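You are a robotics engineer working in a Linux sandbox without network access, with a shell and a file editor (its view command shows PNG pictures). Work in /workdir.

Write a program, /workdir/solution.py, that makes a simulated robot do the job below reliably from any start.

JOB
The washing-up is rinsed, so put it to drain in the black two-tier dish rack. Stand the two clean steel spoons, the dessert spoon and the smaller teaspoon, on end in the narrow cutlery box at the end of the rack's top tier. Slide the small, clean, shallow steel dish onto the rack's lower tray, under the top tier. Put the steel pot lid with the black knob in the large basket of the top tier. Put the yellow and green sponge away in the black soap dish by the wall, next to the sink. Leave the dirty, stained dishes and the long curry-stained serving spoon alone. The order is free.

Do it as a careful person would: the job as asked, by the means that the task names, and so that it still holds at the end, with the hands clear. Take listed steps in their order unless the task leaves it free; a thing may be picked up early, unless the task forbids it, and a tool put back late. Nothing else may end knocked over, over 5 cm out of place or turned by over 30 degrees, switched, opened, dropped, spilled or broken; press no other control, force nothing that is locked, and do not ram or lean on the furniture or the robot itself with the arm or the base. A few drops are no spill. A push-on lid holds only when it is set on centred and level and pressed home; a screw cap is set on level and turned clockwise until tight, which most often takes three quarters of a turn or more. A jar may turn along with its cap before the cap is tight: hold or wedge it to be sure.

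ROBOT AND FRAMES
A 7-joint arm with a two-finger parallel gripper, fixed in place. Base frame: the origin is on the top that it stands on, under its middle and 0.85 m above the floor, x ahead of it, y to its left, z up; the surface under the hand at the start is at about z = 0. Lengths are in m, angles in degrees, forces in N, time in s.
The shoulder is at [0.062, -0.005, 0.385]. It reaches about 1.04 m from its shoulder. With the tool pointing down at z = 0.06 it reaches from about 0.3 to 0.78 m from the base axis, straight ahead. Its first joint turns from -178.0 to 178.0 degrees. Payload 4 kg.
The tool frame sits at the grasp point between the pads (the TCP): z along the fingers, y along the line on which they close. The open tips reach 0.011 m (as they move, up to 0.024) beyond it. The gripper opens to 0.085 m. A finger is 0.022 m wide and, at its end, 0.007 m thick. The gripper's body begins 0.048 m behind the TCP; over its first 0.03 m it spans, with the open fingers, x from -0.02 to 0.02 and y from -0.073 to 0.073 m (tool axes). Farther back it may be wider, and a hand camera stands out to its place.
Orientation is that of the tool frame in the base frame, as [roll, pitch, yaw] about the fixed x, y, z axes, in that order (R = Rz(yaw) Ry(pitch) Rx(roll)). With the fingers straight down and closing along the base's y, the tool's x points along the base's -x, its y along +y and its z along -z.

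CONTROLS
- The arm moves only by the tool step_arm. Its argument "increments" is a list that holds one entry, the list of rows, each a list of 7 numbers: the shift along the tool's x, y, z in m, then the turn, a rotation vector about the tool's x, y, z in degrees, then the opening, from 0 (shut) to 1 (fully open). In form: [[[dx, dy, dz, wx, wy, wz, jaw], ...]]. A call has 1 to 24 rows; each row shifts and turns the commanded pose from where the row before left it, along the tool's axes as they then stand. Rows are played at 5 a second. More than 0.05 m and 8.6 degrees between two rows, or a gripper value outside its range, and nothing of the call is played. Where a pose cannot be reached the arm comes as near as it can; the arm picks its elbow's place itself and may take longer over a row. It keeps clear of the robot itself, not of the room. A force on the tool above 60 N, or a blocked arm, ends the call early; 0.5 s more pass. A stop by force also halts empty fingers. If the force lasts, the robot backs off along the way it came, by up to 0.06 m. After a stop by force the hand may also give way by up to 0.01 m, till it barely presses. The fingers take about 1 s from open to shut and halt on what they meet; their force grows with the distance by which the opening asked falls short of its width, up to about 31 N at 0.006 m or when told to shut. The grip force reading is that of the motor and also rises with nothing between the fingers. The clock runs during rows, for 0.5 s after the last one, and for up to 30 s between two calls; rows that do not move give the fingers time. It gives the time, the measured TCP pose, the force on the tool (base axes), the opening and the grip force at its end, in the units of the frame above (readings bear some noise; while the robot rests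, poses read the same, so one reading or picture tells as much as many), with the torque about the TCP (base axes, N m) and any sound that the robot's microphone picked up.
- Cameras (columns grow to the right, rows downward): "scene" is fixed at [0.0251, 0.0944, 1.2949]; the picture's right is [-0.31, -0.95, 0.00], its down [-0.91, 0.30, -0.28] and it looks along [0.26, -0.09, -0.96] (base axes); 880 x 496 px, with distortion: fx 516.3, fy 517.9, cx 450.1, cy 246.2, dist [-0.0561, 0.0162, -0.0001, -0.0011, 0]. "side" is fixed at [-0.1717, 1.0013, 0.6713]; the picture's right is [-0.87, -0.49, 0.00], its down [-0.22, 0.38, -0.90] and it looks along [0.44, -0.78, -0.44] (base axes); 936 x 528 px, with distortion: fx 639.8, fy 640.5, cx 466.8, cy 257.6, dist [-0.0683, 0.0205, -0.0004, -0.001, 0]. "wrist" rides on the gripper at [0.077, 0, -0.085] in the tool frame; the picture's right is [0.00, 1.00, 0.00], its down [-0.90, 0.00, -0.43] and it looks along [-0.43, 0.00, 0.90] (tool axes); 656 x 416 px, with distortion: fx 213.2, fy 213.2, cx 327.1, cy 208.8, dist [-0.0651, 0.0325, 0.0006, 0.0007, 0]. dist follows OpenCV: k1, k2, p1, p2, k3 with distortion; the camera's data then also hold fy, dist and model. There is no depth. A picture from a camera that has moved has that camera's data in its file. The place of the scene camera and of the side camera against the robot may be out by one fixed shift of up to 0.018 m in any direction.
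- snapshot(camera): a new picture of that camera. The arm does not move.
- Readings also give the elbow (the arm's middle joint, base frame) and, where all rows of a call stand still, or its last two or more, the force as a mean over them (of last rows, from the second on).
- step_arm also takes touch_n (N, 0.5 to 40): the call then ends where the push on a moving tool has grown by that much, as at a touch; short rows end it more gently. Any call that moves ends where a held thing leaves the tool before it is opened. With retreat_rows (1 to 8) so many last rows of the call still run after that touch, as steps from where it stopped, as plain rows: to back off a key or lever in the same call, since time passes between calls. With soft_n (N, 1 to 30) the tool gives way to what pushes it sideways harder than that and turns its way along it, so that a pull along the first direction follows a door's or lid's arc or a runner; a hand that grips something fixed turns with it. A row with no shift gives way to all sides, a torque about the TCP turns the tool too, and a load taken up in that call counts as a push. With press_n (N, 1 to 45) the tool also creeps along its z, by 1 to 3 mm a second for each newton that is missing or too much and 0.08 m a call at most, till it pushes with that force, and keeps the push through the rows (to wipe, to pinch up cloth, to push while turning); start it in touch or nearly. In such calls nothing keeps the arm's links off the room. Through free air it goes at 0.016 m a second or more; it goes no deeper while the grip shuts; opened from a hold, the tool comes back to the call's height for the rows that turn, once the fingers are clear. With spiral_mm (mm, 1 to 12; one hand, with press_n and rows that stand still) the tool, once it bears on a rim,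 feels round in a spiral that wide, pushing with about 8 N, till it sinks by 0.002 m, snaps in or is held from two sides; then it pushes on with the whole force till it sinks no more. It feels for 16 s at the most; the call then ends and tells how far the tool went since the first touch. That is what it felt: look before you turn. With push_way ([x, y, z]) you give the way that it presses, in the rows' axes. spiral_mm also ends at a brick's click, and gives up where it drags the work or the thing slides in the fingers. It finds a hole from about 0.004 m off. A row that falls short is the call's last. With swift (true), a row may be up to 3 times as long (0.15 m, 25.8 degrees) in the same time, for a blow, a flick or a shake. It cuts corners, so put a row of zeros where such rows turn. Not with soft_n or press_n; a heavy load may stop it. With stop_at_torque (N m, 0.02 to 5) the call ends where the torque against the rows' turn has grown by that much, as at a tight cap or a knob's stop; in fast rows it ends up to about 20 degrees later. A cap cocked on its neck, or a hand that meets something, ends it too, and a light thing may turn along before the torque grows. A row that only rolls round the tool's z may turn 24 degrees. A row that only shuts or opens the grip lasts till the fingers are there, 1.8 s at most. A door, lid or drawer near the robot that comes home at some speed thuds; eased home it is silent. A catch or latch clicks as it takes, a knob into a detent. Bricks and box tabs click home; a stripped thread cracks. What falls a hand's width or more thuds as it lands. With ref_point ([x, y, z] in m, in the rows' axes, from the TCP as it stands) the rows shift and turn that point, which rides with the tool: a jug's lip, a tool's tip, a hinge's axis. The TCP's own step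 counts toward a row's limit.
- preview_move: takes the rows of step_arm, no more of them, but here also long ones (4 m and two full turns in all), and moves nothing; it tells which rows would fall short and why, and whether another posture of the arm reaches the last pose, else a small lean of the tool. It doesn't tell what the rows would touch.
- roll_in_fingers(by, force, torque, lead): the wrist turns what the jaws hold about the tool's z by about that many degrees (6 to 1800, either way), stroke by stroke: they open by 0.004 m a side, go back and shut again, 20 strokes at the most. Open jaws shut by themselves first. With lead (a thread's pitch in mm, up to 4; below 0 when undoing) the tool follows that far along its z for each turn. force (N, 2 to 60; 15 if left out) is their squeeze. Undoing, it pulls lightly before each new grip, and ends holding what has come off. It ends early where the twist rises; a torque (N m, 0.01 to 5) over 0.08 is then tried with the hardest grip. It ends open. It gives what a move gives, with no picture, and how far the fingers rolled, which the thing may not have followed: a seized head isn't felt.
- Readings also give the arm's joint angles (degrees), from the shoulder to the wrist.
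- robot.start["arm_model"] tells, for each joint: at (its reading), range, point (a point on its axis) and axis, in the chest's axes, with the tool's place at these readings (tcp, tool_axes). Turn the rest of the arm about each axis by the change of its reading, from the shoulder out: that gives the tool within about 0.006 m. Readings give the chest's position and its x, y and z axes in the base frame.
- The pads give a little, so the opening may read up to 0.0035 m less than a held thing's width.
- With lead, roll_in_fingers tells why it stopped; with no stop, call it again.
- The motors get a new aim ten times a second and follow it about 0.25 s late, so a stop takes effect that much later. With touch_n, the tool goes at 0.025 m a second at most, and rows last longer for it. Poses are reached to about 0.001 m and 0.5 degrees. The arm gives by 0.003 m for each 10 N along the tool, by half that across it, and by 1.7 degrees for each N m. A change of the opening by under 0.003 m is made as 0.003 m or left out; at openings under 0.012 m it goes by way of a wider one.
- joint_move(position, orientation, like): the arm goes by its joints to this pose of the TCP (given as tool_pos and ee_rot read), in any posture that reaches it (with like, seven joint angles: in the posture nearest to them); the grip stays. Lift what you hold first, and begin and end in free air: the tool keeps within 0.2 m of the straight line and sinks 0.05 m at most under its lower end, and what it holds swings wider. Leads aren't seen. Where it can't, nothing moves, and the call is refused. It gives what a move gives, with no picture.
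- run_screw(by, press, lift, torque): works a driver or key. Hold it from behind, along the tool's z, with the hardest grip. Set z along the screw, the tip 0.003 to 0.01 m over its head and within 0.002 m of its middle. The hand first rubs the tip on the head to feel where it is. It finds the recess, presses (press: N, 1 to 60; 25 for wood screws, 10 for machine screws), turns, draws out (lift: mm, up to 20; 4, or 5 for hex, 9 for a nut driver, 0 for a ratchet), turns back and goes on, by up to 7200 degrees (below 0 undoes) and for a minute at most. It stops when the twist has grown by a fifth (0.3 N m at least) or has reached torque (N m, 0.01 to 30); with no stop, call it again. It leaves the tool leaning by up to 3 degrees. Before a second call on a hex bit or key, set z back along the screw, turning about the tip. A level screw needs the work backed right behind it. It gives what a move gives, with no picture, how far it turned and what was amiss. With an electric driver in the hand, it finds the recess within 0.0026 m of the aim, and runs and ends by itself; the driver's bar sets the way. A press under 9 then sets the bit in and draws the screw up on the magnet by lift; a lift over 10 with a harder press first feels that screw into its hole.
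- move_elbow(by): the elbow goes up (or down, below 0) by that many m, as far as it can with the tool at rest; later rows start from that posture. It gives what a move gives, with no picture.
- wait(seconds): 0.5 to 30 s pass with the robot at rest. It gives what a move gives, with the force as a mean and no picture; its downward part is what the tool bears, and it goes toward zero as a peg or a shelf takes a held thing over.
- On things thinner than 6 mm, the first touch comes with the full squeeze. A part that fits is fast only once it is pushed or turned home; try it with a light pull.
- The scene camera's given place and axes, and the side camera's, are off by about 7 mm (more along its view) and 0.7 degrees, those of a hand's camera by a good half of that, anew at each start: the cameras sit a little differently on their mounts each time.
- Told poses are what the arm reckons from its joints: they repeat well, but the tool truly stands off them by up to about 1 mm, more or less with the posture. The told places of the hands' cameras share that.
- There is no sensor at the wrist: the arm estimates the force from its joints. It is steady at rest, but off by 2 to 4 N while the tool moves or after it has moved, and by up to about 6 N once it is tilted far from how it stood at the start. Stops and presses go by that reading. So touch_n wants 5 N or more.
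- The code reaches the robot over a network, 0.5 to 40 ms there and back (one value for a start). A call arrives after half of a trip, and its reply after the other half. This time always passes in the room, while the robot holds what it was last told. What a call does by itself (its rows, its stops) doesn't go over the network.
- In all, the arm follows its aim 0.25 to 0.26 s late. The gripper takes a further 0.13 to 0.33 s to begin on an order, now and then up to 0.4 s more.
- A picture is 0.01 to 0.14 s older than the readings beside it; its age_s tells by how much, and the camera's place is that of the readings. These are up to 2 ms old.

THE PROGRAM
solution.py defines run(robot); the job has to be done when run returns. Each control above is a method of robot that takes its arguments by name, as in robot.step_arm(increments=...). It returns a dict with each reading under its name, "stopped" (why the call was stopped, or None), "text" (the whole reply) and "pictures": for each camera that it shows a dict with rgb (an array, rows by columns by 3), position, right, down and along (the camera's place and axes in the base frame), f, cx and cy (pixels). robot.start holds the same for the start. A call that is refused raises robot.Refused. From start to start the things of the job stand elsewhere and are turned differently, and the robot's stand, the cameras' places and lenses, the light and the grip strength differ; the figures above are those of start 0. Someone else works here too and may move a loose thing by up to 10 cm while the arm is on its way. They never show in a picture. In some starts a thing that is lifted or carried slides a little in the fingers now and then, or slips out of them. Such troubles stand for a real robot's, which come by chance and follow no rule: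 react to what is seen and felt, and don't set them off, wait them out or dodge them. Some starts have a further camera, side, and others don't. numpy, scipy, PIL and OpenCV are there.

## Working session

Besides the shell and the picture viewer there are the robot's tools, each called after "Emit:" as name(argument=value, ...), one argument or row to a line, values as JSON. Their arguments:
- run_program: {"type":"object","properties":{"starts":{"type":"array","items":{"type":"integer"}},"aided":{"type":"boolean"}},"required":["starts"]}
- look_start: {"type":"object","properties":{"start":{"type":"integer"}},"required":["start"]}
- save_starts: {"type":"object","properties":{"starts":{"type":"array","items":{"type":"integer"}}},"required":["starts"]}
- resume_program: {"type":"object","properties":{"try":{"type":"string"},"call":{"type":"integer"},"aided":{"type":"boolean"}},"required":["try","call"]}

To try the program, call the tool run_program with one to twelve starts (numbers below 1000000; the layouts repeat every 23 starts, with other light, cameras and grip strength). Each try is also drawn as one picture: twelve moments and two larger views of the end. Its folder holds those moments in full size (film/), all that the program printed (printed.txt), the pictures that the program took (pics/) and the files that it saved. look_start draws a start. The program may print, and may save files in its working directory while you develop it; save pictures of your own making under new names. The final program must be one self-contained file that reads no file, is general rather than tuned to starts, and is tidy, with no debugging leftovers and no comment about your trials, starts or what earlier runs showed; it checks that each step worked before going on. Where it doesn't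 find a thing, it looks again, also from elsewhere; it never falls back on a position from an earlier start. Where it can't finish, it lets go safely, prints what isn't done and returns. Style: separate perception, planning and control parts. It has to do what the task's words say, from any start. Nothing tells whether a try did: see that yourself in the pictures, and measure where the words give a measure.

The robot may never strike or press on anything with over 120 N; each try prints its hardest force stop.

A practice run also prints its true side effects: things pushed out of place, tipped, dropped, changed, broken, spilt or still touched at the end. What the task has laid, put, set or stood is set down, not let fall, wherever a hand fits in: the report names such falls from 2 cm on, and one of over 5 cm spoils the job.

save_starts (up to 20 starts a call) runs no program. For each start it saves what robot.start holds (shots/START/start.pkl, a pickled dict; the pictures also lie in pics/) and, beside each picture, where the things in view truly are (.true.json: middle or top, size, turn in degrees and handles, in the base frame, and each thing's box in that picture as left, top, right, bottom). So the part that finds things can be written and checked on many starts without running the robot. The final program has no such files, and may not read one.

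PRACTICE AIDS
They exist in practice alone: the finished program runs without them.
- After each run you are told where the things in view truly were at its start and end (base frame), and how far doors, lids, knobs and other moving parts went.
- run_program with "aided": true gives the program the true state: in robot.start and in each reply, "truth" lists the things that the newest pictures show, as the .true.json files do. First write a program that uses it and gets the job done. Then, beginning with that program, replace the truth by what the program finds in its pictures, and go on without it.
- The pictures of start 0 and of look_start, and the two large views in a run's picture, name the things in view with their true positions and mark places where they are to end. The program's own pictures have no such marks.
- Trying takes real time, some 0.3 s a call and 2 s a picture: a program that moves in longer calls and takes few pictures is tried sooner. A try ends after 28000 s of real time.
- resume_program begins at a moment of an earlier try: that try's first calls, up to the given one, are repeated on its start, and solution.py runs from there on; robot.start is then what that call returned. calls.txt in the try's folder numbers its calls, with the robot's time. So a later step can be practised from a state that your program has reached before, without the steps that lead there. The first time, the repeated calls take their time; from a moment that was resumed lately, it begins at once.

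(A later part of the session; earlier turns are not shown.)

```bash
cd /workdir; cat dev/src/00_head.py dev/src/20_kin.py
```

```text
"""Puts the rinsed washing-up in the dish rack and the sponge in the soap dish.

Perception finds the furniture and the things with the hand's camera, planning chooses grasps and
collision-free motions, and control carries them out and checks each step.
Lengths are in metres and poses are 4 x 4 matrices in the base frame.
"""
import itertools
from dataclasses import dataclass, field, replace

import cv2
import numpy as np
from scipy import ndimage
from scipy.optimize import least_squares
from scipy.spatial.transform import Rotation as Rot

# Geometry ---------------------------------------------------------------------------------------

X, Y, Z = np.eye(3)


def unit(v):
    v = np.asarray(v, float)
    return v / np.maximum(np.linalg.norm(v, axis=-1, keepdims=True), 1e-12)


def spin(axis, angle):
    """Rotation matrices about a unit axis by angles in radians (any batch shape)."""
    x, y, z = axis
    k = np.array([[0, -z, y], [z, 0, -x], [-y, x, 0]], float)
    a = np.asarray(angle, float)[..., None, None]
    return np.eye(3) + np.sin(a) * k + (1 - np.cos(a)) * (k @ k)


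def frame(position=(0, 0, 0), rotation=np.eye(3)):
    pose = np.eye(4)
    pose[:3, :3], pose[:3, 3] = rotation, position
    return pose


def shift(x=0.0, y=0.0, z=0.0):
    return frame((x, y, z))


def turn(axis, degrees):
    return frame(rotation=spin(axis, np.radians(degrees)))


def flat(x, y, yaw=0.0, z=0.0):
    """The pose of a thing that stands level."""
    return shift(x, y, z) @ turn(Z, yaw)


def yaw_of(pose):
    return np.degrees(np.arctan2(pose[1, 0], pose[0, 0]))


def place(pose, points):
    """Points given in a pose's own axes, in the base frame."""
    return np.asarray(points, float) @ pose[:3, :3].T + pose[:3, 3]


def hand(heading=0.0, tilt=0.0, bank=0.0):
    """The tool's orientation, in degrees. The camera looks toward the heading. A positive tilt swings
    the fingers from straight down toward the heading (camera below), a positive bank to its left."""
    return turn(Z, heading) @ turn(X, bank) @ turn(Y, -tilt) @ np.diag([-1.0, 1.0, -1.0, 1.0])


def between(a, b, step=0.01, degrees=3.0):
    """Evenly spaced poses on the straight way from a to b, without a."""
    move, twist = b[:3, 3] - a[:3, 3], Rot.from_matrix(a[:3, :3].T @ b[:3, :3]).as_rotvec()
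    count = int(np.ceil(max(np.linalg.norm(move) / step, np.degrees(np.linalg.norm(twist)) / degrees, 1)))
    return [frame(a[:3, 3] + t * move, a[:3, :3] @ Rot.from_rotvec(t * twist).as_matrix())
            for t in np.arange(1, count + 1) / count]


def raised(pose, by):
    return shift(z=by) @ pose


inv = np.linalg.inv


# What the things look like ------------------------------------------------------------------------

LID, DISH, SPONGE, TEASPOON, SPOON = "pot lid", "steel dish", "sponge", "teaspoon", "dessert spoon"
LID_RADIUS, LID_HEIGHT, KNOB_RADIUS, KNOB_LEVEL = 0.105, 0.056, 0.018, 0.049
DISH_RADIUS, DISH_HEIGHT = 0.046, 0.03
SPONGE_SIZE = (0.09, 0.06, 0.032)
SPOON_LENGTH = {TEASPOON: 0.14, SPOON: 0.189}
# Stations along a spoon from the handle's end to the bowl's tip: place, half width and height, in lengths.
SPOON_SHAPE = np.array([[-0.5, 0.022, 0.008], [-0.42, 0.03, 0.008], [-0.3, 0.027, 0.016], [-0.13, 0.021, 0.048],
                        [0.0, 0.017, 0.069], [0.13, 0.016, 0.09], [0.18, 0.03, 0.08], [0.22, 0.078, 0.072],
                        [0.3, 0.103, 0.068], [0.38, 0.094, 0.068], [0.45, 0.062, 0.07], [0.5, 0.012, 0.073]])
# The rack, in its own frame: x from its open front to its back, y toward the cutlery box.
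RACK_HALF, RACK_TOP, TIER_FLOOR, TRAY_FLOOR, RIB_TOP = (0.146, 0.243), 0.273, 0.179, 0.033, 0.217
DIVIDER, BOX_END, BASKET_MIDDLE = 0.13, 0.229, -0.048


# Planning: the arm and the room -------------------------------------------------------------------

FULL_OPENING = 0.085


class Kinematics:
    """Forward and inverse kinematics from the robot's own arm model. Joint angles are in radians."""

    def __init__(self, start):
        model, chest = start["arm_model"], np.array(start["chest position"], float)
        points, axes = np.array(model["point"]) + chest, unit(model["axis"])
        tcp, tool = np.array(model["tcp"]) + chest, np.array(model["tool_axes"]).T
        for j in range(6, -1, -1):
            back = spin(axes[j], -np.radians(model["at"][j]))
            points[j + 1:] = (points[j + 1:] - points[j]) @ back.T + points[j]
            axes[j + 1:] = axes[j + 1:] @ back.T
            tcp, tool = back @ (tcp - points[j]) + points[j], back @ tool
        self.axes, self.tool = np.round(axes), np.round(tool)
        self.points = np.vstack([points, tcp])
        self.limits = np.radians(model["range"])
        self.shoulder = np.array([points[0, 0], points[0, 1], points[1, 2]])
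        self.upper, self.fore = points[3, 2] - points[1, 2], points[5, 2] - points[3, 2]
        self.wrist = tcp[2] - points[5, 2]

    def forward(self, q):
        """Joint points followed by the TCP (n, 8, 3), joint axes (n, 7, 3) and tool rotations (n, 3, 3)."""
        q = np.atleast_2d(q)
        link = np.broadcast_to(np.eye(3), (len(q), 3, 3))
        points, axes = [np.broadcast_to(self.points[0], (len(q), 3))], []
        for j in range(7):
            axes.append(link @ self.axes[j])
            link = link @ spin(self.axes[j], q[:, j])
            points.append(points[-1] + link @ (self.points[j + 1] - self.points[j]))
        return np.stack(points, 1), np.stack(axes, 1), link @ self.tool

    def pose(self, q):
        points, _, tool = self.forward(q)
        return frame(points[0, 7], tool[0])

    def follow(self, q, pose, steps=2):
        """The postures that the least joint motion leads to from q, and how far each misses the pose."""
        q = np.array(np.atleast_2d(q), float)
        for step in range(steps + 1):
            points, axes, tool = self.forward(q)
            twist = Rot.from_matrix(pose[:3, :3] @ tool.transpose(0, 2, 1)).as_rotvec()
            error = np.hstack([pose[:3, 3] - points[:, 7], 0.3 * twist])
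            if step < steps:
                jac = np.concatenate([np.cross(axes, points[:, 7:] - points[:, :7]), 0.3 * axes], 2)
                gram = jac.transpose(0, 2, 1) @ jac + 1e-5 * np.eye(6)
                q += (jac @ np.linalg.solve(gram, error[..., None]))[..., 0]
        return q, np.linalg.norm(error, axis=1)

    def slack(self, q):
        """The distance to the nearest joint limit."""
        return np.minimum(q - self.limits[:, 0], self.limits[:, 1] - q).min(-1)

    def postures(self, pose):
        """Postures that reach a pose, for a range of elbow swivels and both ways of bending the wrist."""
        reach = pose[:3, 3] - self.wrist * pose[:3, 2] - self.shoulder
        span = np.linalg.norm(reach)
        bend = (span ** 2 - self.upper ** 2 - self.fore ** 2) / (2 * self.upper * self.fore)
        if abs(bend) >= 1:
            return np.zeros((0, 7))
        along, line = (span ** 2 + self.upper ** 2 - self.fore ** 2) / (2 * span), reach / span
        aside = spin(line, np.radians(np.arange(-60, 61, 10))) @ unit(Z - line[2] * line)
        elbow = along * line + np.sqrt(self.upper ** 2 - along ** 2) * aside
        q = np.zeros((len(elbow), 7))
        q[:, 0], q[:, 1] = np.arctan2(elbow[:, 1], elbow[:, 0]), np.arccos(elbow[:, 2] / self.upper)
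        link = spin(self.axes[0], q[:, 0]) @ spin(self.axes[1], q[:, 1])
        fore = np.einsum("nji,nj->ni", link, reach - elbow)
        q[:, 2], q[:, 3] = -np.arctan2(fore[:, 1], fore[:, 0]), np.arccos(bend)
        link = link @ spin(self.axes[2], q[:, 2]) @ spin(self.axes[3], q[:, 3])
        rest = link.transpose(0, 2, 1) @ pose[:3, :3] @ self.tool.T
        q[:, 4] = -np.arctan2(rest[:, 1, 2], rest[:, 0, 2])
        q[:, 5] = np.arccos(np.clip(rest[:, 2, 2], -1, 1))
        q[:, 6] = -np.arctan2(rest[:, 2, 1], -rest[:, 2, 0])
        flipped = q.copy()
        flipped[:, 4:] = q[:, 4:] * [1, -1, 1] - np.pi * np.sign(q[:, 4:]) * [1, 0, 1]
        q, miss = self.follow(np.vstack([q, flipped]), pose, steps=3)
        return q[(miss < 0.001) & (self.slack(q) > 0)]


def fingertip(opening):
    """How far the fingertips reach beyond the TCP."""
    return np.interp(opening, [0, 0.026, 0.045, 0.065, 0.085], [0.024, 0.0238, 0.0215, 0.0175, 0.011])


def hand_spheres(opening):
    """Spheres (x, y, z, radius) in the tool frame: those that fill the pads, and the rest of the hand."""
    tip, half = fingertip(opening), opening / 2
    pads = [(x, side * (half + 0.0035), tip - back, 0.0035)
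            for x in (-0.0078, 0.0078) for side in (-1, 1) for back in (0.003, 0.017, 0.031)]
    knuckle, hinge = np.array([half + 0.014, tip - 0.047]), np.array([0.051 + opening / 8, -0.068])
    body = [(x, side * y, z, 0.012) for x in (-0.008, 0.008) for side in (-1, 1)
            for y, z in np.linspace(knuckle, hinge, 4)]
    body += [(0, y, -0.078, 0.02) for y in (-0.025, 0, 0.025)]
    body += [(0.026 * np.cos(a), 0.026 * np.sin(a), -0.099, 0.013) for a in np.arange(8) * np.pi / 4]
    body += [(0, 0, z, 0.04) for z in np.arange(-0.125, -0.26, -0.025)]
    body += [(-0.048, y, z, 0.012) for y in (-0.007, 0.007) for z in (-0.093, -0.105, -0.118)]
    body += [(0.083, 0, -0.098, 0.02), (0.053, 0, -0.11, 0.012)]
    body += [(0.062, y, -0.153, 0.019) for y in (-0.031, -0.01, 0.01, 0.031)]
    return np.array(pads), np.array(body)


@dataclass
class Solid:
    """An upright box with rounded corners: its footprint is half +- (x, y), widened by a radius."""
    name: str
    pose: np.ndarray
    half: tuple
    bottom: float
    top: float
    radius: float = 0.0


def box(name, pose, xs, ys, zs):
    centre = pose @ shift(np.mean(xs), np.mean(ys))
    return Solid(name, centre, (np.ptp(xs) / 2, np.ptp(ys) / 2), min(zs), max(zs))


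def drum(name, centre, radius, bottom, top):
    return Solid(name, flat(*centre[:2]), (0, 0), bottom, top, radius)


def distance(solids, points):
    """Signed distances (solid, point) from points to solids."""
    rows = np.array([[*s.pose[:2, 3], *s.pose[:2, 0], *s.half, s.bottom, s.top, s.radius] for s in solids])
    cx, cy, cos, sin, half_x, half_y, bottom, top, radius = rows.T[:, :, None].astype(np.float32)
    x, y, z = np.asarray(points, np.float32).reshape(-1, 3).T
    u = np.abs((x - cx) * cos + (y - cy) * sin) - half_x
    v = np.abs((y - cy) * cos - (x - cx) * sin) - half_y
    side = np.hypot(np.maximum(u, 0), np.maximum(v, 0)) + np.minimum(np.maximum(u, v), 0) - radius
    height = np.maximum(bottom - z, z - top)
    return np.hypot(np.maximum(side, 0), np.maximum(height, 0)) + np.minimum(np.maximum(side, height), 0)
```

```bash
cd /workdir; cat dev/src/22_plan.py dev/src/30_arm.py
```

```text
@dataclass
class Load:
    """What the hand carries: spheres in the tool frame, and a tool-frame direction that is to stay
    within some degrees of upward."""
    spheres: np.ndarray = field(default_factory=lambda: np.zeros((0, 4)))
    up: np.ndarray = None
    lean: float = 35.0


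class Planner:
    """Checks postures against the solids of the room, and finds ways between them."""
    LIMIT_SLACK = np.radians(3)
    ARM_MARGIN = 0.015
    FREE_MARGIN = 0.025
    WEIGHTS = np.array([1, 1, 0.8, 0.8, 0.5, 0.5, 0.3])
    OWN_PARTS = [box("plate", np.eye(4), (-0.11, 0.135), (-0.15, 0.225), (0, 0.1)),
                 drum("pole", (-0.05, 0.165), 0.05, 0, 1.5)]
    COLUMN = drum("column", (0.06, 0), 0.07, 0, 0.45)

    def __init__(self, kinematics):
        self.kin = kinematics
        self.solids = []

    def spheres_gap(self, centres, radii, solids):
        """The least gap between each set of spheres (n, k, 3) and the solids."""
        low, high = centres.min((0, 1)), centres.max((0, 1))
        reach = distance(solids, (low + high) / 2)[:, 0] - np.linalg.norm(high - low) / 2 - radii.max()
        near = [solid for solid, gap in zip(solids, reach) if gap < 0.08]
        if not near:
            return np.full(len(centres), 0.08)
        gaps = distance(near, centres).min(0).reshape(centres.shape[:2]) - radii
        return np.minimum(gaps.min(1), 0.08)

    def hand_gap(self, poses, spheres, skip=()):
        """The gap between spheres that ride on the tool and the room, at each pose."""
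        if not len(spheres):
            return np.full(len(poses), 0.08)
        poses = np.asarray(poses)
        centres = spheres[:, :3] @ poses[:, :3, :3].transpose(0, 2, 1) + poses[:, None, :3, 3]
        solids = [s for s in self.solids if s.name not in skip] + self.OWN_PARTS + [self.COLUMN]
        return self.spheres_gap(centres, spheres[:, 3], solids)

    def arm_gap(self, q):
        """The gap between the arm's links and the room, less the margin that they must keep."""
        points = self.kin.forward(q)[0]
        shoulder, elbow, wrist = points[:, 1:2], points[:, 3:4], points[:, 5:6]
        t = np.linspace(0.2, 1, 6)[:, None]
        centres = np.concatenate([shoulder + t * (elbow - shoulder), elbow + t * (wrist - elbow)], 1)
        radii = np.array([0.055] * 5 + [0.075] + [0.055] * 5 + [0.058])
        return self.spheres_gap(centres, radii, self.solids + self.OWN_PARTS) - self.ARM_MARGIN

    def freedom(self, q, opening, load):
        """Positive for postures that are fit for travel: clear of everything, with the load upright."""
        points, _, tool = self.kin.forward(q)
        poses = np.concatenate([tool, points[:, 7, :, None]], 2)
        spheres = np.vstack([*hand_spheres(opening), load.spheres])
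        gap = np.minimum(self.arm_gap(q), self.hand_gap(poses, spheres) - self.FREE_MARGIN)
        if load.up is not None:
            gap = np.minimum(gap, 0.2 * ((tool @ load.up)[:, 2] - np.cos(np.radians(load.lean))))
        return gap

    def straight(self, q, poses):
        """Follows straight tool moves through the poses from each posture in q. Returns the postures
        that manage it within the limits and clear of the room, and those in which they end."""
        first, last = np.atleast_2d(q), np.atleast_2d(q)
        for a, b in zip(poses, poses[1:]):
            for pose in between(a, b, step=0.025, degrees=6):
                if not len(first):
                    return first, last
                moved, miss = self.kin.follow(last, pose)
                good = ((miss < 0.002) & (self.kin.slack(moved) > self.LIMIT_SLACK)
                        & (np.abs(moved - last).max(1) < 0.45) & (self.arm_gap(moved) > 0))
                first, last = first[good], moved[good]
        return first, last

    def effort(self, start, q):
        """The cost of going to postures q: joint travel, and more for cramped or swivelled postures."""
        cramp = np.maximum(0.3 - self.kin.slack(q), 0) + np.maximum(0.3 - np.abs(q[:, 5]), 0)
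        return 0.5 * np.abs(q - start) @ self.WEIGHTS + 5 * cramp + 1.5 * np.abs(q[:, 2])

    def entries(self, start, poses):
        """Postures at the first pose from which the tool can go straight through the rest, easiest first."""
        q = self.kin.postures(poses[0])
        if len(q):
            q = q[(self.kin.slack(q) > self.LIMIT_SLACK) & (self.arm_gap(q) > 0)]
        first, last = self.straight(q, poses)
        order = np.argsort(self.effort(start, first))
        return first[order], last[order]

    def route(self, start, goal, opening, load, seed=0):
        """Postures to pass on a free way from start to goal, straight in joint space; None if there is none."""
        rng = np.random.default_rng(seed)
        ends = np.array([start, goal])
        gap_at_ends = self.freedom(ends, opening, load) - 0.002

        def advance(a, b):
            """Whether the way from a to b is free, and the farthest posture on it that is well clear."""
            q = np.linspace(a, b, int(np.abs(b - a).max() / 0.035) + 2)
            from_ends = np.abs(q[:, None] - ends).max(2)
            need = np.minimum((gap_at_ends + 0.04 * np.maximum(from_ends - 0.2, 0)).min(1), 0)
            for first in range(0, len(q), 16):
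                bad = np.flatnonzero(self.freedom(q[first:first + 16], opening, load) < need[first:first + 16])
                if len(bad):
                    return False, q[max(first + bad[0] - 2, 0)]
            return True, b

        def grow():
            """Grows a tree from each end toward random stopovers until the trees meet."""
            trees = [[[start]], [[goal]]]
            for count in range(400):
                target = self.stopover(start, goal, rng)
                for turn_of_tree in (0, 1):
                    tree = trees[(count + turn_of_tree) % 2]
                    branch = min(tree, key=lambda way: np.linalg.norm((way[-1] - target) * self.WEIGHTS))
                    arrived, target = advance(branch[-1], target)
                    if np.abs(target - branch[-1]).max() > 0.02 or arrived:
                        tree.append(branch + [target])
                    elif not turn_of_tree:
                        break
                    if arrived and turn_of_tree:
                        return trees[0][-1] + trees[1][-1][-2::-1]
            return None

        def shorten(way):
            for _ in range(25):
                i = rng.integers(1, len(way) - 1)
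                middle = way[i] + rng.uniform(0.2, 0.7) * ((way[i - 1] + way[i + 1]) / 2 - way[i])
                if len(way) > 3 and advance(way[i - 1], way[i + 1])[0]:
                    del way[i]
                elif advance(way[i - 1], middle)[0] and advance(way[i + 1], middle)[0]:
                    way[i] = middle
            return way

        if advance(start, goal)[0]:
            return [goal]
        first = grow()
        if first is None:
            return None
        ways = [shorten(way) for way in (first, grow(), grow()) if way]
        return min(ways, key=lambda way: np.abs(np.diff(way, axis=0) * self.WEIGHTS).sum() + 0.3 * len(way))[1:]

    def stopover(self, start, goal, rng):
        """A random posture above one of the ends or between them, with the tool raised and drawn in."""
        t = np.clip(rng.uniform(-0.5, 1.5), 0, 1)
        q = start + t * (goal - start)
        pose = self.kin.pose(q)
        outward = spin(Z, rng.normal(0, 0.35)) @ unit((pose[:3, 3] - self.kin.shoulder) * [1, 1, 0])
        spot = self.kin.shoulder * [1, 1, 0] + rng.uniform(0.28, 0.55) * outward + rng.uniform(0.2, 0.52) * Z
        part = min(rng.uniform(0.2, 1.4), 1)
        aim = frame(pose[:3, 3] + part * (spot - pose[:3, 3] + rng.normal(0, 0.04, 3)), pose[:3, :3])
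        if 0 < t < 1 and rng.random() < 0.6:
            side = self.kin.pose(start if rng.random() < 0.5 else goal)[:3, :3]
            twist = Rot.from_matrix(pose[:3, :3] @ side.T).as_quat()
            aim[:3, :3] = Rot.from_quat(twist * [0, 0, 1, 1] + [0, 0, 0, 1e-9]).as_matrix() @ side
        elif rng.random() < 0.6:
            downward = part * rng.random() * np.cross(pose[:3, 2], -Z) + part * rng.normal(0, 0.4) * Z
            aim[:3, :3] = Rot.from_rotvec(downward).as_matrix() @ pose[:3, :3]
        for pose in between(pose, aim, step=0.07, degrees=15):
            q = self.kin.follow(q, pose, steps=1)[0]
        return np.clip(q[0], self.kin.limits[:, 0] + self.LIMIT_SLACK, self.kin.limits[:, 1] - self.LIMIT_SLACK)


# Control: the arm ---------------------------------------------------------------------------------

class Trouble(Exception):
    """A step did not go as planned."""


class Arm:
    """Moves the robot and keeps track of its readings and of the pose that it was told to hold."""

    def __init__(self, robot, planner):
        self.robot, self.planner = robot, planner
        self.opening = FULL_OPENING
        self.load = Load()
        self.note(robot.start)
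        self.aim = self.pose

    def note(self, reply):
        self.pose = frame(reply["tool_pos"], Rot.from_euler("xyz", reply["ee_rot"], degrees=True).as_matrix())
        self.joints = np.radians(reply["joint angles"])
        self.width = reply["grip_width"]
        self.force = np.array(reply["wrist_force"], float)
        self.stopped = reply["stopped"]
        self.reply = reply

    def play(self, rows, **options):
        rows = [[*map(float, row), float(np.clip(self.opening / FULL_OPENING, 0, 1))] for row in rows]
        self.note(self.robot.step_arm(increments=[rows], **options))

    def glide(self, *poses, step=0.025, degrees=5.0, touch=None):
        """Moves straight through the poses. Returns False if a touch or anything else ended it early."""
        way = [self.aim]
        for pose in poses:
            way += between(way[-1], pose, step, degrees)
        steps = [inv(a) @ b for a, b in zip(way, way[1:])]
        rows = [[*s[:3, 3], *Rot.from_matrix(s[:3, :3]).as_rotvec(degrees=True)] for s in steps]
        for first in range(0, len(rows), 24):
            self.play(rows[first:first + 24], **({"touch_n": touch} if touch else {}))
            if self.stopped:
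                self.aim = self.pose
                return False
        self.aim = way[-1]
        return True

    def set_opening(self, opening, rows=1):
        self.opening = opening
        self.play([[0] * 6] * rows)
        if self.stopped:
            self.aim = self.pose

    def travel(self, goals):
        """Goes through free air to one of some postures, with the load as near upright as can be."""
        for seed, lean in enumerate((35, 60, 180, 180)):
            for goal in goals:
                way = self.planner.route(self.joints, goal, self.width, replace(self.load, lean=lean), seed)
                if way is None:
                    continue
                try:
                    for q in way:
                        self.swing(q)
                    return
                except self.robot.Refused as refusal:
                    print("REFUSED", refusal)
                    continue
        raise Trouble("no free way was found")

    def swing(self, q):
        """Goes straight in joint space, in parts short enough for the tool not to stray or sink."""
        kin = self.planner.kin
        tcp = kin.forward(np.linspace(self.joints, q, 11))[0][:, 7]
        stray = np.linalg.norm(tcp - np.linspace(tcp[0], tcp[-1], 11), axis=1).max()
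        if stray > 0.1 or tcp[:, 2].min() < min(tcp[0, 2], tcp[-1, 2]) - 0.03:
            self.swing((self.joints + q) / 2)
        pose = kin.pose(q)
        self.note(self.robot.joint_move(
            position=pose[:3, 3].tolist(), like=np.degrees(q).tolist(),
            orientation=Rot.from_matrix(pose[:3, :3]).as_euler("xyz", degrees=True).tolist()))
        self.aim = self.pose if self.stopped else pose
        if self.stopped:
            raise Trouble(self.stopped)

    def reach(self, *poses):
        """Travels to the first pose, in a posture from which the tool can go straight through the rest."""
        postures, _ = self.planner.entries(self.joints, poses)
        if not len(postures):
            raise Trouble("a pose is out of reach")
        other_wrist = postures[np.abs(postures - postures[0]).max(1) > 2]
        self.travel([postures[0], *other_wrist[:1]])
```

```bash
cd /workdir; cat dev/src/24_task.py
```

```text
# Planning: grasps and places ----------------------------------------------------------------------

def room_solids(back, right):
    """The counter and what is fixed to the walls, given the x of the back wall and the y of the right one."""
    corner = flat(back, right)
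    return [box("counter", corner, (-3, 3), (-3, 3), (-1, 0)),
            box("wall", corner, (0, 1), (-3, 3), (0, 2)),
            box("wall", corner, (-3, 3), (-1, 0.005), (0, 2)),
            box("wall fittings", corner, (-0.755, -0.445), (-1, 0.02), (0.25, 0.57)),
            box("tap", corner, (-1.4, -1.0), (0, 0.245), (0, 0.45)),
            box("shelf", corner, (-0.33, 0), (0.685, 3), (0.675, 1)),
            box("shelf", corner, (-0.145, 0), (0.795, 3), (0.59, 1))]


def soap_solids(soap):
    return [box("soap dish", soap, (-0.157, 0.157), (-0.1, 0.1), (0, 0.05)),
            drum("bottle", place(soap, (-0.064, -0.013, 0)), 0.03, 0, 0.17)]


def rack_solids(rack):
    length = (-0.246, 0.246)
    solids = [box("tier floor", rack, (-0.119, 0.119), length, (0.175, TIER_FLOOR)),
              box("tray floor", rack, (-0.14, 0.14), length, (0, TRAY_FLOOR)),
              box("ribs", rack, (-0.045, 0.045), (-0.22, 0.12), (TIER_FLOOR, RIB_TOP)),
              box("rack", rack, (-0.13, 0.13), (DIVIDER - 0.007, DIVIDER), (TIER_FLOOR, 0.271))]
    for s in (-1, 1):
        solids += [box("rack", rack, (s * 0.122, s * 0.128), length, (0.175, 0.22)),
                   box("rack", rack, (s * 0.126, s * 0.133), length, (0.21, RACK_TOP)),
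                   box("rack", rack, (s * 0.13, s * 0.146), length, (0.252, RACK_TOP)),
                   box("rack", rack, (-0.146, 0.146), (s * 0.223, s * 0.246), (0, 0.22)),
                   box("rack", rack, (-0.146, 0.146), (s * 0.228, s * 0.246), (0.21, RACK_TOP)),
                   box("tray rim", rack, (s * 0.129, s * 0.146), length, (0, 0.047))]
    return solids


def thing_solids(name, pose):
    """The room that a thing takes up where it lies."""
    z = pose[2, 3]
    if name == LID:
        return [drum(name, pose[:3, 3], LID_RADIUS, z, z + 0.012), drum(name, pose[:3, 3], 0.07, z, z + 0.022),
                drum(name, pose[:3, 3], 0.021, z, z + LID_HEIGHT)]
    if name == DISH:
        return [drum(name, pose[:3, 3], DISH_RADIUS, z, z + DISH_HEIGHT)]
    if name == SPONGE:
        return [Solid(name, pose, np.divide(SPONGE_SIZE[:2], 2), z, z + SPONGE_SIZE[2])]
    n = SPOON_LENGTH[name]
    if abs(pose[2, 0]) > 0.5:
        return [drum(name, p, 0.012, p[2] - 0.03, p[2] + 0.005) for p in place(pose, np.outer((-0.5, -0.35, -0.2), n * X))]
    return [box(name, pose, (-0.5 * n, 0.2 * n), (-0.03 * n, 0.03 * n), (z, z + 0.09 * n)),
            box(name, pose, (0.2 * n, 0.5 * n), (-0.1 * n, 0.1 * n), (z, z + 0.08 * n))]


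def thing_spheres(name):
    """Spheres (x, y, z, radius) that outline a thing in its own frame."""
    def ring(radius, z, size, count):
        angles = np.arange(count) * 2 * np.pi / count
        return [((radius - size) * np.cos(a), (radius - size) * np.sin(a), z, size) for a in angles]

    if name == LID:
        return np.array(ring(LID_RADIUS, 0.007, 0.007, 30) + ring(0.06, 0.01, 0.01, 10))
    if name == DISH:
        return np.array(ring(DISH_RADIUS, 0.025, 0.005, 14) + ring(0.04, 0.005, 0.005, 14))
    if name == SPONGE:
        return np.array([(x, y, z, 0.008) for x in np.linspace(-0.038, 0.038, 4)
                         for y in (-0.023, 0, 0.023) for z in (0.008, 0.024)])
    shape = SPOON_SHAPE * SPOON_LENGTH[name]
    edge = [(x, side * max(half - 0.003, 0), z, 0.003) for x, half, z in shape for side in (-1, 1)]
    return np.array(edge + [(0.33 * SPOON_LENGTH[name], 0, 0.008, 0.008)])


@dataclass
class World:
    """What is known of the kitchen: the walls, the rack, the soap dish, the things and other clutter."""
    back: float = 0.74
    right: float = -0.38
    rack: np.ndarray = None
    soap: np.ndarray = None
    things: dict = field(default_factory=dict)
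    stowed: dict = field(default_factory=dict)
    clutter: list = field(default_factory=list)

    def solids(self):
        solids = room_solids(self.back, self.right) + self.clutter
        if self.rack is None:
            solids.append(box("rack", np.eye(4), (0.36, 1), (-1, 0.13), (0, 0.28)))
        else:
            solids += rack_solids(self.rack)
        if self.soap is None:
            solids.append(box("soap dish", np.eye(4), (-0.2, 0.25), (-1, -0.17), (0, 0.18)))
        else:
            solids += soap_solids(self.soap)
        for name, pose in {**self.things, **self.stowed}.items():
            solids += thing_solids(name, pose)
        return solids


@dataclass
class Grasp:
    """The tool's pose in a thing's frame, the openings before and in the grip, and how awkward it is.
    Grasps of the same kind differ only by a turn that leaves the thing looking the same."""
    tool: np.ndarray
    opening: float
    closed: float
    cost: float = 0.0
    kind: tuple = ()

    def load(self, name):
        spheres = thing_spheres(name)
        spheres[:, :3] = place(inv(self.tool), spheres[:, :3])
        return Load(spheres, self.tool[2, :3] if name in (LID, DISH) else None)


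def pinch(spot, orientation, depth, lowest=None, opening=0.0):
    """The tool's pose with the point that lies `depth` along it at a spot. With `lowest`, the pose is
    lifted or lowered so that the lowest corner of the fingertips is at that height."""
    tool = shift(*spot) @ orientation @ shift(z=-depth)
    if lowest is not None:
        corners = [(x, y * (opening / 2 + 0.005), fingertip(opening)) for x in (-0.011, 0.011) for y in (-1, 1)]
        tool = raised(tool, lowest - place(tool, corners)[:, 2].min())
    return tool


SPOON_GRIP = {TEASPOON: -0.28, SPOON: -0.18}
SPOON_WAYS = [(0, 10), (0, 20), (0, 30), (0, 40), (180, -35), (180, -45)]


def grasps(name, only_to_move=False):
    """Ways to take a thing. More of them will do where it is only to be moved on the counter."""
    found = []
    if name == LID:
        for heading, tilt in itertools.product(range(0, 360, 30), (0, -15, -30, -45)):
            tool = pinch((0, 0, KNOB_LEVEL), hand(heading, tilt), 0.008)
            found.append(Grasp(tool, 0.07, 0, abs(tilt) / 10, (tilt,)))
    elif name == DISH:
        for heading, side, tilt in itertools.product(range(0, 360, 20), (-1, 1), (0, -25) if only_to_move else (50,)):
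            tool = pinch((0, side * 0.042, 0.027), hand(0, tilt, -side * 10), 0.009 if tilt > 0 else 0.006)
            tool = turn(Z, heading) @ raised(tool, 0.002 * (tilt > 0))
            found.append(Grasp(tool, 0.026, 0, abs(tilt) / 25, (tilt, side)))
    elif name == SPONGE:
        for end, tilt, bank, skew in itertools.product((0, 180), (0, -15, 15, -30, 30, -45, -60),
                                                       (0, -12, 12), (0, -15, 15)):
            tool = pinch((0, 0, 0.016), hand(end + skew, tilt, bank), 0.006, 0.002, 0.06)
            cost = abs(tilt) / 30 + abs(bank) / 8 + abs(skew) / 10
            found.append(Grasp(tool, FULL_OPENING, 0.035, cost, (tilt, bank, skew)))
    else:
        spot = ((-0.1 if only_to_move else SPOON_GRIP[name]) * SPOON_LENGTH[name], 0, 0)
        ways = (itertools.product((0, 180), (0, -15, 15, -30, 30, -45), (0, -10, 10, -20, 20)) if only_to_move
                else [(*way, bank) for way in SPOON_WAYS for bank in (0, -6, 6)])
        for heading, tilt, bank in ways:
            cost = abs(bank) / 5 + abs(abs(tilt) - 25 * (not only_to_move)) / 20
            tool = pinch(spot, hand(heading, tilt, bank), 0.02, 0.001, 0.022)
            found.append(Grasp(tool, 0.022, 0, cost, (heading, tilt, bank)))
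    return sorted(found, key=lambda grasp: grasp.cost)


@dataclass
class Berth:
    """The poses that a thing passes on its way to rest, and the solids that it may touch there."""
    way: list
    rests_on: tuple
    cost: float = 0.0


SPOON_FOOT = {TEASPOON: 0.036, SPOON: 0.042}


def leaning_spoon(name, rack, side, end, roll):
    """The way of a spoon into the cutlery box, where it stands on its bowl and leans into a corner."""
    length, height = SPOON_LENGTH[name], RACK_TOP - TIER_FLOOR
    tip = SPOON_SHAPE[-1] * [1, 0, 1] * length
    at_rim = np.array([tip[0] - height, 0, length * np.interp(0.5 - height / length, *SPOON_SHAPE.T[::2])])
    shaft = unit(tip - at_rim)
    own = frame(tip, np.column_stack([shaft, Y, np.cross(shaft, Y)]))
    corner = rack @ flat(side * 0.122, BOX_END if end > 0 else DIVIDER, -end * (90 + side * 45), TIER_FLOOR)
    lean = np.degrees(np.arctan2(SPOON_FOOT[name] - 0.016, height))
    rest = corner @ shift(SPOON_FOOT[name]) @ turn(Y, 90 - lean) @ turn(X, roll) @ inv(own)
    inward = frame(0.018 * corner[:3, 0]) @ rest
    return [raised(inward, height + 0.03), raised(inward, 0.03), raised(rest, 0.012), rest]


def berths(name, grasp, world):
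    """Ways to put a thing where the job wants it, when it is held in a certain grasp."""
    found, rack = [], world.rack
    held_yaw = yaw_of(grasp.tool @ hand())
    if name == LID:
        for heading in range(0, 360, 30):
            rest = rack @ flat(0, BASKET_MIDDLE, heading - held_yaw, RIB_TOP)
            found.append(Berth([raised(rest, 0.1), rest], ("ribs",)))
    elif name == DISH:
        for depth, y, heading in itertools.product((-0.066, -0.072, -0.078), np.arange(-0.16, 0.17, 0.02),
                                                   range(-45, 46, 15)):
            rest = rack @ flat(depth, y, heading - held_yaw, TRAY_FLOOR)
            back, out = -(rest @ grasp.tool)[:3, 2], -rack[:3, 0]
            offsets = (0.05 * back + 0.03 * out + 0.01 * Z, 0.028 * back, 0.008 * back, 0 * back)
            found.append(Berth([frame(offset) @ rest for offset in offsets], ("tray floor", "tray rim"),
                               -300 * (depth + 0.066) + abs(heading) / 45))
    elif name == SPONGE:
        for end, skew in itertools.product((0, 180), (0, -15, 15, -30, 30, 90)):
            rest = world.soap @ flat(0.038, 0, end + skew, 0.016)
            found.append(Berth([raised(rest, 0.065), rest], ("soap dish",), abs(skew) / 30))
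    else:
        taken = [np.sign((inv(rack) @ pose)[0, 3]) for other, pose in world.stowed.items() if other in SPOON_LENGTH]
        for side, end, roll in itertools.product({-1, 1} - set(taken), (-1, 1), range(0, 360, 15)):
            cost = abs((roll + 90) % 180 - 90) / 20 + 4 * ((side > 0) != (name == TEASPOON))
            found.append(Berth(leaning_spoon(name, rack, side, end, roll), ("tier floor",), cost))
    return sorted(found, key=lambda berth: berth.cost)


def stages(name, pose, world):
    """Places on the open counter where a thing can be laid to be taken anew, the nearest first."""
    found = []
    turns = range(0, 360, 30) if name in (SPONGE, TEASPOON, SPOON) else (0,)
    for x, y, by in itertools.product(np.arange(0.28, 0.55, 0.065), np.arange(0.25, 0.52, 0.065), turns):
        rest = flat(x, y, yaw_of(pose) + by)
        cost = 5 * np.linalg.norm(rest[:3, 3] - pose[:3, 3]) + min(by, 360 - by) / 90
        found.append(Berth([raised(rest, 0.06), rest], ("counter",), cost))
    return sorted(found, key=lambda berth: berth.cost)


def pick_poses(name, pose, grasp):
    """The tool above the thing, and in the grip."""
    grip = pose @ grasp.tool
    return [raised(grip, 0.07), grip]


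def berth_poses(berth, grasp):
    """The tool along the way to the thing's rest, and then drawn back from it."""
    poses = [pose @ grasp.tool for pose in berth.way]
    return poses + [poses[-1] @ shift(z=-0.045)]


class Strategy:
    """Chooses grasps and places that the arm can reach without touching anything else."""
    CLOSE_MARGIN = 0.004

    def __init__(self, planner, world):
        self.planner, self.world = planner, world

    def gap(self, poses, spheres, skip=()):
        """The least gap between the room and spheres that ride on the tool through the poses."""
        at_end = self.planner.hand_gap(poses[-1:], spheres, skip).min()
        if at_end < 0:
            return at_end
        way = [poses[0]] + [p for a, b in zip(poses, poses[1:]) for p in between(a, b)]
        return self.planner.hand_gap(way, spheres, skip).min()

    def judge(self, poses, opening, start, skip, pads_skip):
        """The cost of taking the hand through the poses, or None if it cannot be done."""
        pads, body = hand_spheres(opening)
        gap = self.gap(poses[:-1] if len(poses) > 2 else poses, body, skip)
        if gap > self.CLOSE_MARGIN:
            gap = min(gap, self.gap(poses, pads, skip + pads_skip))
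        if gap <= self.CLOSE_MARGIN:
            return None
        postures = self.planner.entries(start, poses)[0]
        if not len(postures):
            return None
        return 60 * max(0.015 - gap, 0) + 0.25 * self.planner.effort(start, postures[:1])[0] + 1 / len(postures)

    def pick_cost(self, name, pose, grasp, start):
        return self.judge(pick_poses(name, pose, grasp), grasp.opening, start, (name,), ("counter",))

    def berth_cost(self, name, berth, grasp, start):
        poses = berth_poses(berth, grasp)
        margin = 0.03 if "counter" in berth.rests_on else 0.001
        if self.gap(poses[:-1], grasp.load(name).spheres, (name, *berth.rests_on)) < margin:
            return None
        return self.judge(poses, grasp.opening, start, (name,), berth.rests_on)

    @staticmethod
    def best(options, extra_cost, patience=1.0):
        """The option with the least total cost. Options come cheapest first, and those that cost more
        than `patience` above the first one that will do are not tried."""
        best, least, limit = None, np.inf, np.inf
        for option in options:
            if option.cost > min(limit, least):
                break
            extra = extra_cost(option)
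            if extra is not None:
                limit = min(limit, option.cost + patience)
                if option.cost + extra < least:
                    best, least = option, option.cost + extra
        return best

    def berth(self, name, grasp, start, patience=1.0):
        """The best way to put a thing away in a certain grasp, if there is any."""
        return self.best(berths(name, grasp, self.world), lambda b: self.berth_cost(name, b, grasp, start), patience)

    def final_grasp(self, name, pose, start, known):
        """The best grasp with which the thing can be both taken and put away."""
        def cost(grasp):
            if known.get(grasp.kind) is False:
                return None
            extra = self.pick_cost(name, pose, grasp, start)
            if extra is not None and grasp.kind not in known:
                known[grasp.kind] = self.berth(name, grasp, start, patience=-1) is not None
            return extra if known.get(grasp.kind) else None

        return self.best(grasps(name), cost)

    def plan(self, name, start):
        """A grasp for a thing and, if it must first be laid elsewhere on the counter, the way there."""
        pose, known = self.world.things[name], {}
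        grasp = self.final_grasp(name, pose, start, known)
        if grasp is not None:
            return grasp, None
        grasp = self.best(grasps(name, only_to_move=True), lambda g: self.pick_cost(name, pose, g, start))
        if grasp is None:
            return None, None

        def cost(stage):
            extra = self.berth_cost(name, stage, grasp, start)
            if extra is None:
                return None
            then = self.final_grasp(name, stage.way[-1], start, known)
            return None if then is None else extra + 2 * then.cost

        stage = self.best(stages(name, pose, self.world), cost, patience=0.5)
        return (grasp, stage) if stage is not None else (None, None)
```

```bash
cd /workdir; cat dev/devlib.py dev/devcls.py dev/e7.py dev/t4.py dev/mk.sh
```

```text
import pickle
np.set_printoptions(precision=4,suppress=True,linewidth=170)
NAMES={LID:'pot lid',DISH:'steel chutney dish',SPONGE:'sponge',TEASPOON:'teaspoon',SPOON:'spoon'}
def truth_pose(T,n):
    t=T[NAMES[n]]; y=t.get('yaw')
    if y is None:
        k=np.array(t['corners']);e=max([k[1]-k[0],k[2]-k[1]],key=lambda v:np.hypot(*v[:2]));y=np.degrees(np.arctan2(e[1],e[0]))
    return flat(*t['centre'][:2],0 if n in(LID,DISH) else y)
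def truth_world(T,W=None):
    W=W or World()
    tray=T['dish rack lower tray']['top']; soap=T['black soap dish']; sx,sy=(soap['top'][:2] if 'top' in soap else np.add(soap['centre'][:2],(0.008,-0.001)))
    room=flat(sx-0.055,sy+0.284); W.rack=flat(*tray[:2]); W.soap=flat(sx-0.008,sy+0.001); W.back=0.805+room[0,3]; W.right=-0.395+room[1,3]
    W.clutter=[box('dirty',room,(0.36,0.8),(0.68,1.5),(0,0.045)),box('dirty',room,(0.2,0.8),(0.88,1.5),(0,0.15))]
    for n in NAMES:
        if NAMES[n] in T and n not in W.stowed and T[NAMES[n]]['centre'][2]<0.035: W.things[n]=truth_pose(T,n)
    return W
def tb(g):
    R=(g.tool@hand())[:3,:3]; e=Rot.from_matrix(R).as_euler('ZXY',degrees=True); return tuple(int(round(v)) for v in (e[0],-e[2],e[1]))
GRIP_WIDTH = {LID: (0.015, 0.045), DISH: (0.0005, 0.015), SPONGE: (0.02, 0.06), TEASPOON: (0.0012, 0.015), SPOON: (0.002, 0.015)}
START0={'chest position': [0.0, 0.0002, 0.3847], 'arm_model': {'at': [18.51, 20.61, -20.95, 79.87, 7.33, 80.91, 140.65], 'range': [[-175.0, 175.0], [-126.0, 126.0], [-175.0, 175.0], [2.0, 145.0], [-175.0, 175.0], [-117.0, 117.0], [-175.0, 175.0]], 'point': [[0.06, 0.0, -0.1283], [0.0617, -0.0051, 0.0], [0.134, 0.0124, 0.1969], [0.2003, 0.0408, 0.3947], [0.3554, 0.1764, 0.3623], [0.4361, 0.2429, 0.3455], [0.4359, 0.2429, 0.178]], 'axis': [[0.0, 0.0, 1.0], [-0.3174, 0.9483, 0.0], [-0.3339, -0.1117, -0.936], [-0.6137, 0.7794, 0.1259], [-0.763, -0.6265, 0.159], [-0.6346, 0.7729, 0.0], [0.0008, 0.0007, 1.0]], 'slides': [False, False, False, False, False, False, False], 'tcp': [0.4358, 0.2428, 0.036], 'tool_axes': [[-1.0, -0.0007, 0.0008], [-0.0008, 1.0, -0.0007], [-0.0008, -0.0007, -1.0]]}}
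class Dev:
    def __init__(s,robot):
        s.r=robot; s.K=Kinematics(robot.start if 'arm_model' in robot.start else START0); s.P=Planner(s.K); s.a=Arm(robot,s.P); s.shots=[]; s.T={}
        s.upd(robot.start); s.W=truth_world(s.T); s.P.solids=s.W.solids(); s.S=Strategy(s.P,s.W)
    def upd(s,o):
        for t in o.get('truth') or []: s.T[t['name']]=dict(t,at=o.get('time',-1))
    def sync(s): truth_world(s.T,s.W); s.P.solids=s.W.solids()
    def shot(s,cam='wrist',tag=''):
        o=s.r.snapshot(camera=cam); s.upd(o)
        s.shots.append(dict(pic=o['pictures'][cam],tag=tag,cam=cam,pose=s.a.pose.copy(),truth=o.get('truth'),w=s.a.width)); return o
    QUIET=False
    def say(s,tag,n=None):
        if s.QUIET: return
        o=s.a.reply; s.upd(o); x=''
        if n:
            t=s.T[NAMES[n]]; x=f"| {t['centre']} inhand {np.round(place(inv(s.a.pose),t['centre'])*1000).astype(int)} yaw {t.get('yaw')} tilt {t.get('tilt')}"+('' if t['at']>=o['time'] else ' OLD')
        print(f"{tag:9s} t{o['time']:.0f}",o['tool_pos'],'F',o['wrist_force'],'w',o['grip_width'],o['gripper_force'],(o['stopped'] or '')[:40],o.get('sound',''),x)
    def dump(s): pickle.dump(s.shots,open('shots.pkl','wb'))
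    def pick(s,n):
        a=s.a
        for k in range(3):
            s.sync(); g,st=s.S.plan(n,a.joints); pose=s.W.things[n]
            print(n,'grasp',tb(g),'stage' if st else '')
            hover,grip=pick_poses(n,pose,g)
            a.reach(hover,grip); s.shot('wrist','hover '+n); s.sync()
            if np.abs(s.W.things[n]-pose)[:3,3].max()<0.003: break
            print('MOVED',pose[:2,3],s.W.things[n][:2,3])
        a.opening=g.opening
        if n in SPOON_LENGTH:
            a.glide(raised(grip,0.008),touch=6); a.glide(raised(grip,-0.006),step=0.002,touch=5); s.say('touch')
            print('   touch dz',(a.pose[2,3]-grip[2,3]).round(4))
        else: a.glide(grip,touch=6)
        s.say('at',n); a.set_opening(g.closed,2); s.say('shut',n)
        del s.W.things[n]; s.P.solids=s.W.solids(); a.load=g.load(n)
        a.glide(hover,step=0.015); s.shot('wrist','held '+n); s.say('lifted',n)
        print('   width',a.width,a.stopped); return g,st
    def put(s,n,g,b):
        a=s.a; poses=berth_poses(b,g); rest=poses[-2]
        r=inv(s.W.rack)@b.way[-1]; print('   berth',r[:3,3],'tool z',rest[:3,2].round(2))
        a.reach(*poses); s.say('above',n)
        ok=a.glide(*poses[1:-2],raised(rest,0.006),touch=6); s.say('near',n)
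        if ok: a.glide(raised(rest,-0.01),step=0.002,touch=5); s.say('touch',n)
        print('   dz',(a.pose[2,3]-rest[2,3]).round(4)); a.glide(raised(a.pose,0.001))
        s.shot('wrist','down '+n)
        a.set_opening(g.opening,3); a.load=Load(); s.say('open',n)
        a.glide(a.aim@shift(z=-0.045),step=0.01); s.say('back',n)
        if n==DISH: a.glide(poses[0],step=0.01)
        s.shot('wrist','after '+n); s.say('after',n)
    def do(s,n):
        for k in range(3):
            g,st=s.pick(n)
            s.put(n,g,st or (b:=s.S.berth(n,g,s.a.joints)))
            if st is None:
                s.W.stowed[n]=b.way[-1]; s.P.solids=s.W.solids(); return
def stand_pose(name,rack,x,foot,top,lat):
    L,h=SPOON_LENGTH[name],0.0914
    tip=SPOON_SHAPE[-1]*[1,0,1]*L; at=np.array([tip[0]-h,0,L*np.interp(0.5-h/L,*SPOON_SHAPE.T[::2])]); sh=unit(tip-at)
    own=frame(tip,np.column_stack([sh,Y,np.cross(sh,Y)]))
    f=np.array([x,0.13+foot,TIER_FLOOR]); up=np.array([x+h*np.tan(np.radians(lat)),0.13+top,TIER_FLOOR+h])
    ax=unit(f-up); z=unit(Y-ax*ax[1])
    return rack@frame(f,np.column_stack([ax,np.cross(z,ax),z]))@inv(own)
def run(robot):
    d=Dev(robot); a=d.a; n=WHICH; g0,st=d.pick(n)
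    if st: d.put(n,g0,st); g0,st=d.pick(n)
    tool=g0.tool; first=True; L=SPOON_LENGTH[n]; tip=SPOON_SHAPE[-1]*[1,0,1]*L; mid=np.array([0,0,0.0475*L])
    def T(): d.upd(a.reply); t=d.T[NAMES[n]]; return (inv(d.W.rack)@np.r_[t['centre'],1])[:3],t['yaw'],t['tilt']
    for foot,top,lat in TRIALS:
        rest=stand_pose(n,d.W.rack,0.0,foot,top,lat); inw=shift(y=0.015)@rest
        P=[p@tool for p in (raised(inw,0.125),raised(inw,0.03),raised(rest,0.006),rest)]
        if first: a.reach(*P); a.glide(P[1]); first=False; d.shot('wrist')
        if a.glide(P[2],touch=6): a.glide(raised(P[3],-0.006),step=0.002,touch=5)
        print('TRIAL',foot,top,lat,'held',*T(),'dz',round(a.pose[2,3]-P[3][2,3],4),end=' ')
        sp=a.pose@inv(tool); f=place(sp,tip); c0=T()[0]
        a.set_opening(0.04,10); c=T(); print('   rest',*c)
        if c[2]<60: break
        tw=np.cross(place(sp,mid)-f,c[0]-c0)/(L/2)**2
        sp=frame(f,Rot.from_rotvec(tw).as_matrix()@sp[:3,:3])@shift(*-tip); a.glide(sp@g0.tool@shift(z=0.006),step=0.01)
        a.set_opening(0,2); tool=inv(sp)@a.pose; a.glide(raised(a.aim,0.006))
        if a.width<0.002: print('lost'); break
import sys,time; sys.path.insert(0,'dev')
M={}; exec(open('solution.py').read(),M); globals().update(M)
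from fake import Fake
def way(name,rack,x,wall,facing,foot=0.022,top=0.008):
    L,h=SPOON_LENGTH[name],0.0914 if wall<0 else 0.094
    tip=SPOON_SHAPE[-1]*[1,0,1]*L; at=np.array([tip[0]-h,0,L*np.interp(0.5-h/L,*SPOON_SHAPE.T[::2])]); sh=unit(tip-at)
    own=frame(tip,np.column_stack([sh,Y,np.cross(sh,Y)])); y0=DIVIDER if wall<0 else BOX_END
    f=np.array([x,y0-wall*foot,TIER_FLOOR]); up=np.array([x,y0-wall*top,TIER_FLOOR+h]); ax=unit(f-up); z=facing*unit(Y-ax*ax[1])
    rest=rack@frame(f,np.column_stack([ax,np.cross(z,ax),z]))@inv(own); inw=shift(y=-wall*0.015)@rest
    return Berth([raised(inw,0.12),raised(inw,0.03),raised(rest,0.006),rest],('tier floor',))
seen={}
for i in range(23):
    r=Fake(i,M); T={t['name']:t for t in r.start['truth']}; W=truth_world(T); seen[(round(W.back,2),round(W.right,2),round(W.rack[0,3],3))]=i
print(sorted(seen.items()))
for i in map(int,sys.argv[1:]):
    r=Fake(i,M); T={t['name']:t for t in r.start['truth']}; W=truth_world(T); W.things={}; W.stowed={LID:W.rack@flat(0,BASKET_MIDDLE,0,0.222)}; P=Planner(r.K); S=Strategy(P,W); P.solids=W.solids()
    print(i,W.rack[:2,3],W.back)
    for n in (TEASPOON,SPOON):
      for wall,facing in ((-1,1),(1,1),(1,-1),(-1,-1)):
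        o=[]
        for g in [g for g in grasps(n) if tb(g)[2]==0]:
            o.append((tb(g)[:2],''.join('#' if S.berth_cost(n,way(n,W.rack,x,wall,facing),g,r.q) is not None else '.' for x in (-0.09,-0.045,0,0.045,0.09))))
        print(f'  {n:14s} wall {wall:2d} hand side {facing:2d}',*[f'{a}{b}' for a,b in sorted(o)])
#!/bin/bash
cd /workdir; cat dev/src/00_head.py dev/src/2*.py dev/src/30_arm.py dev/devlib.py "$@" > solution.py
```

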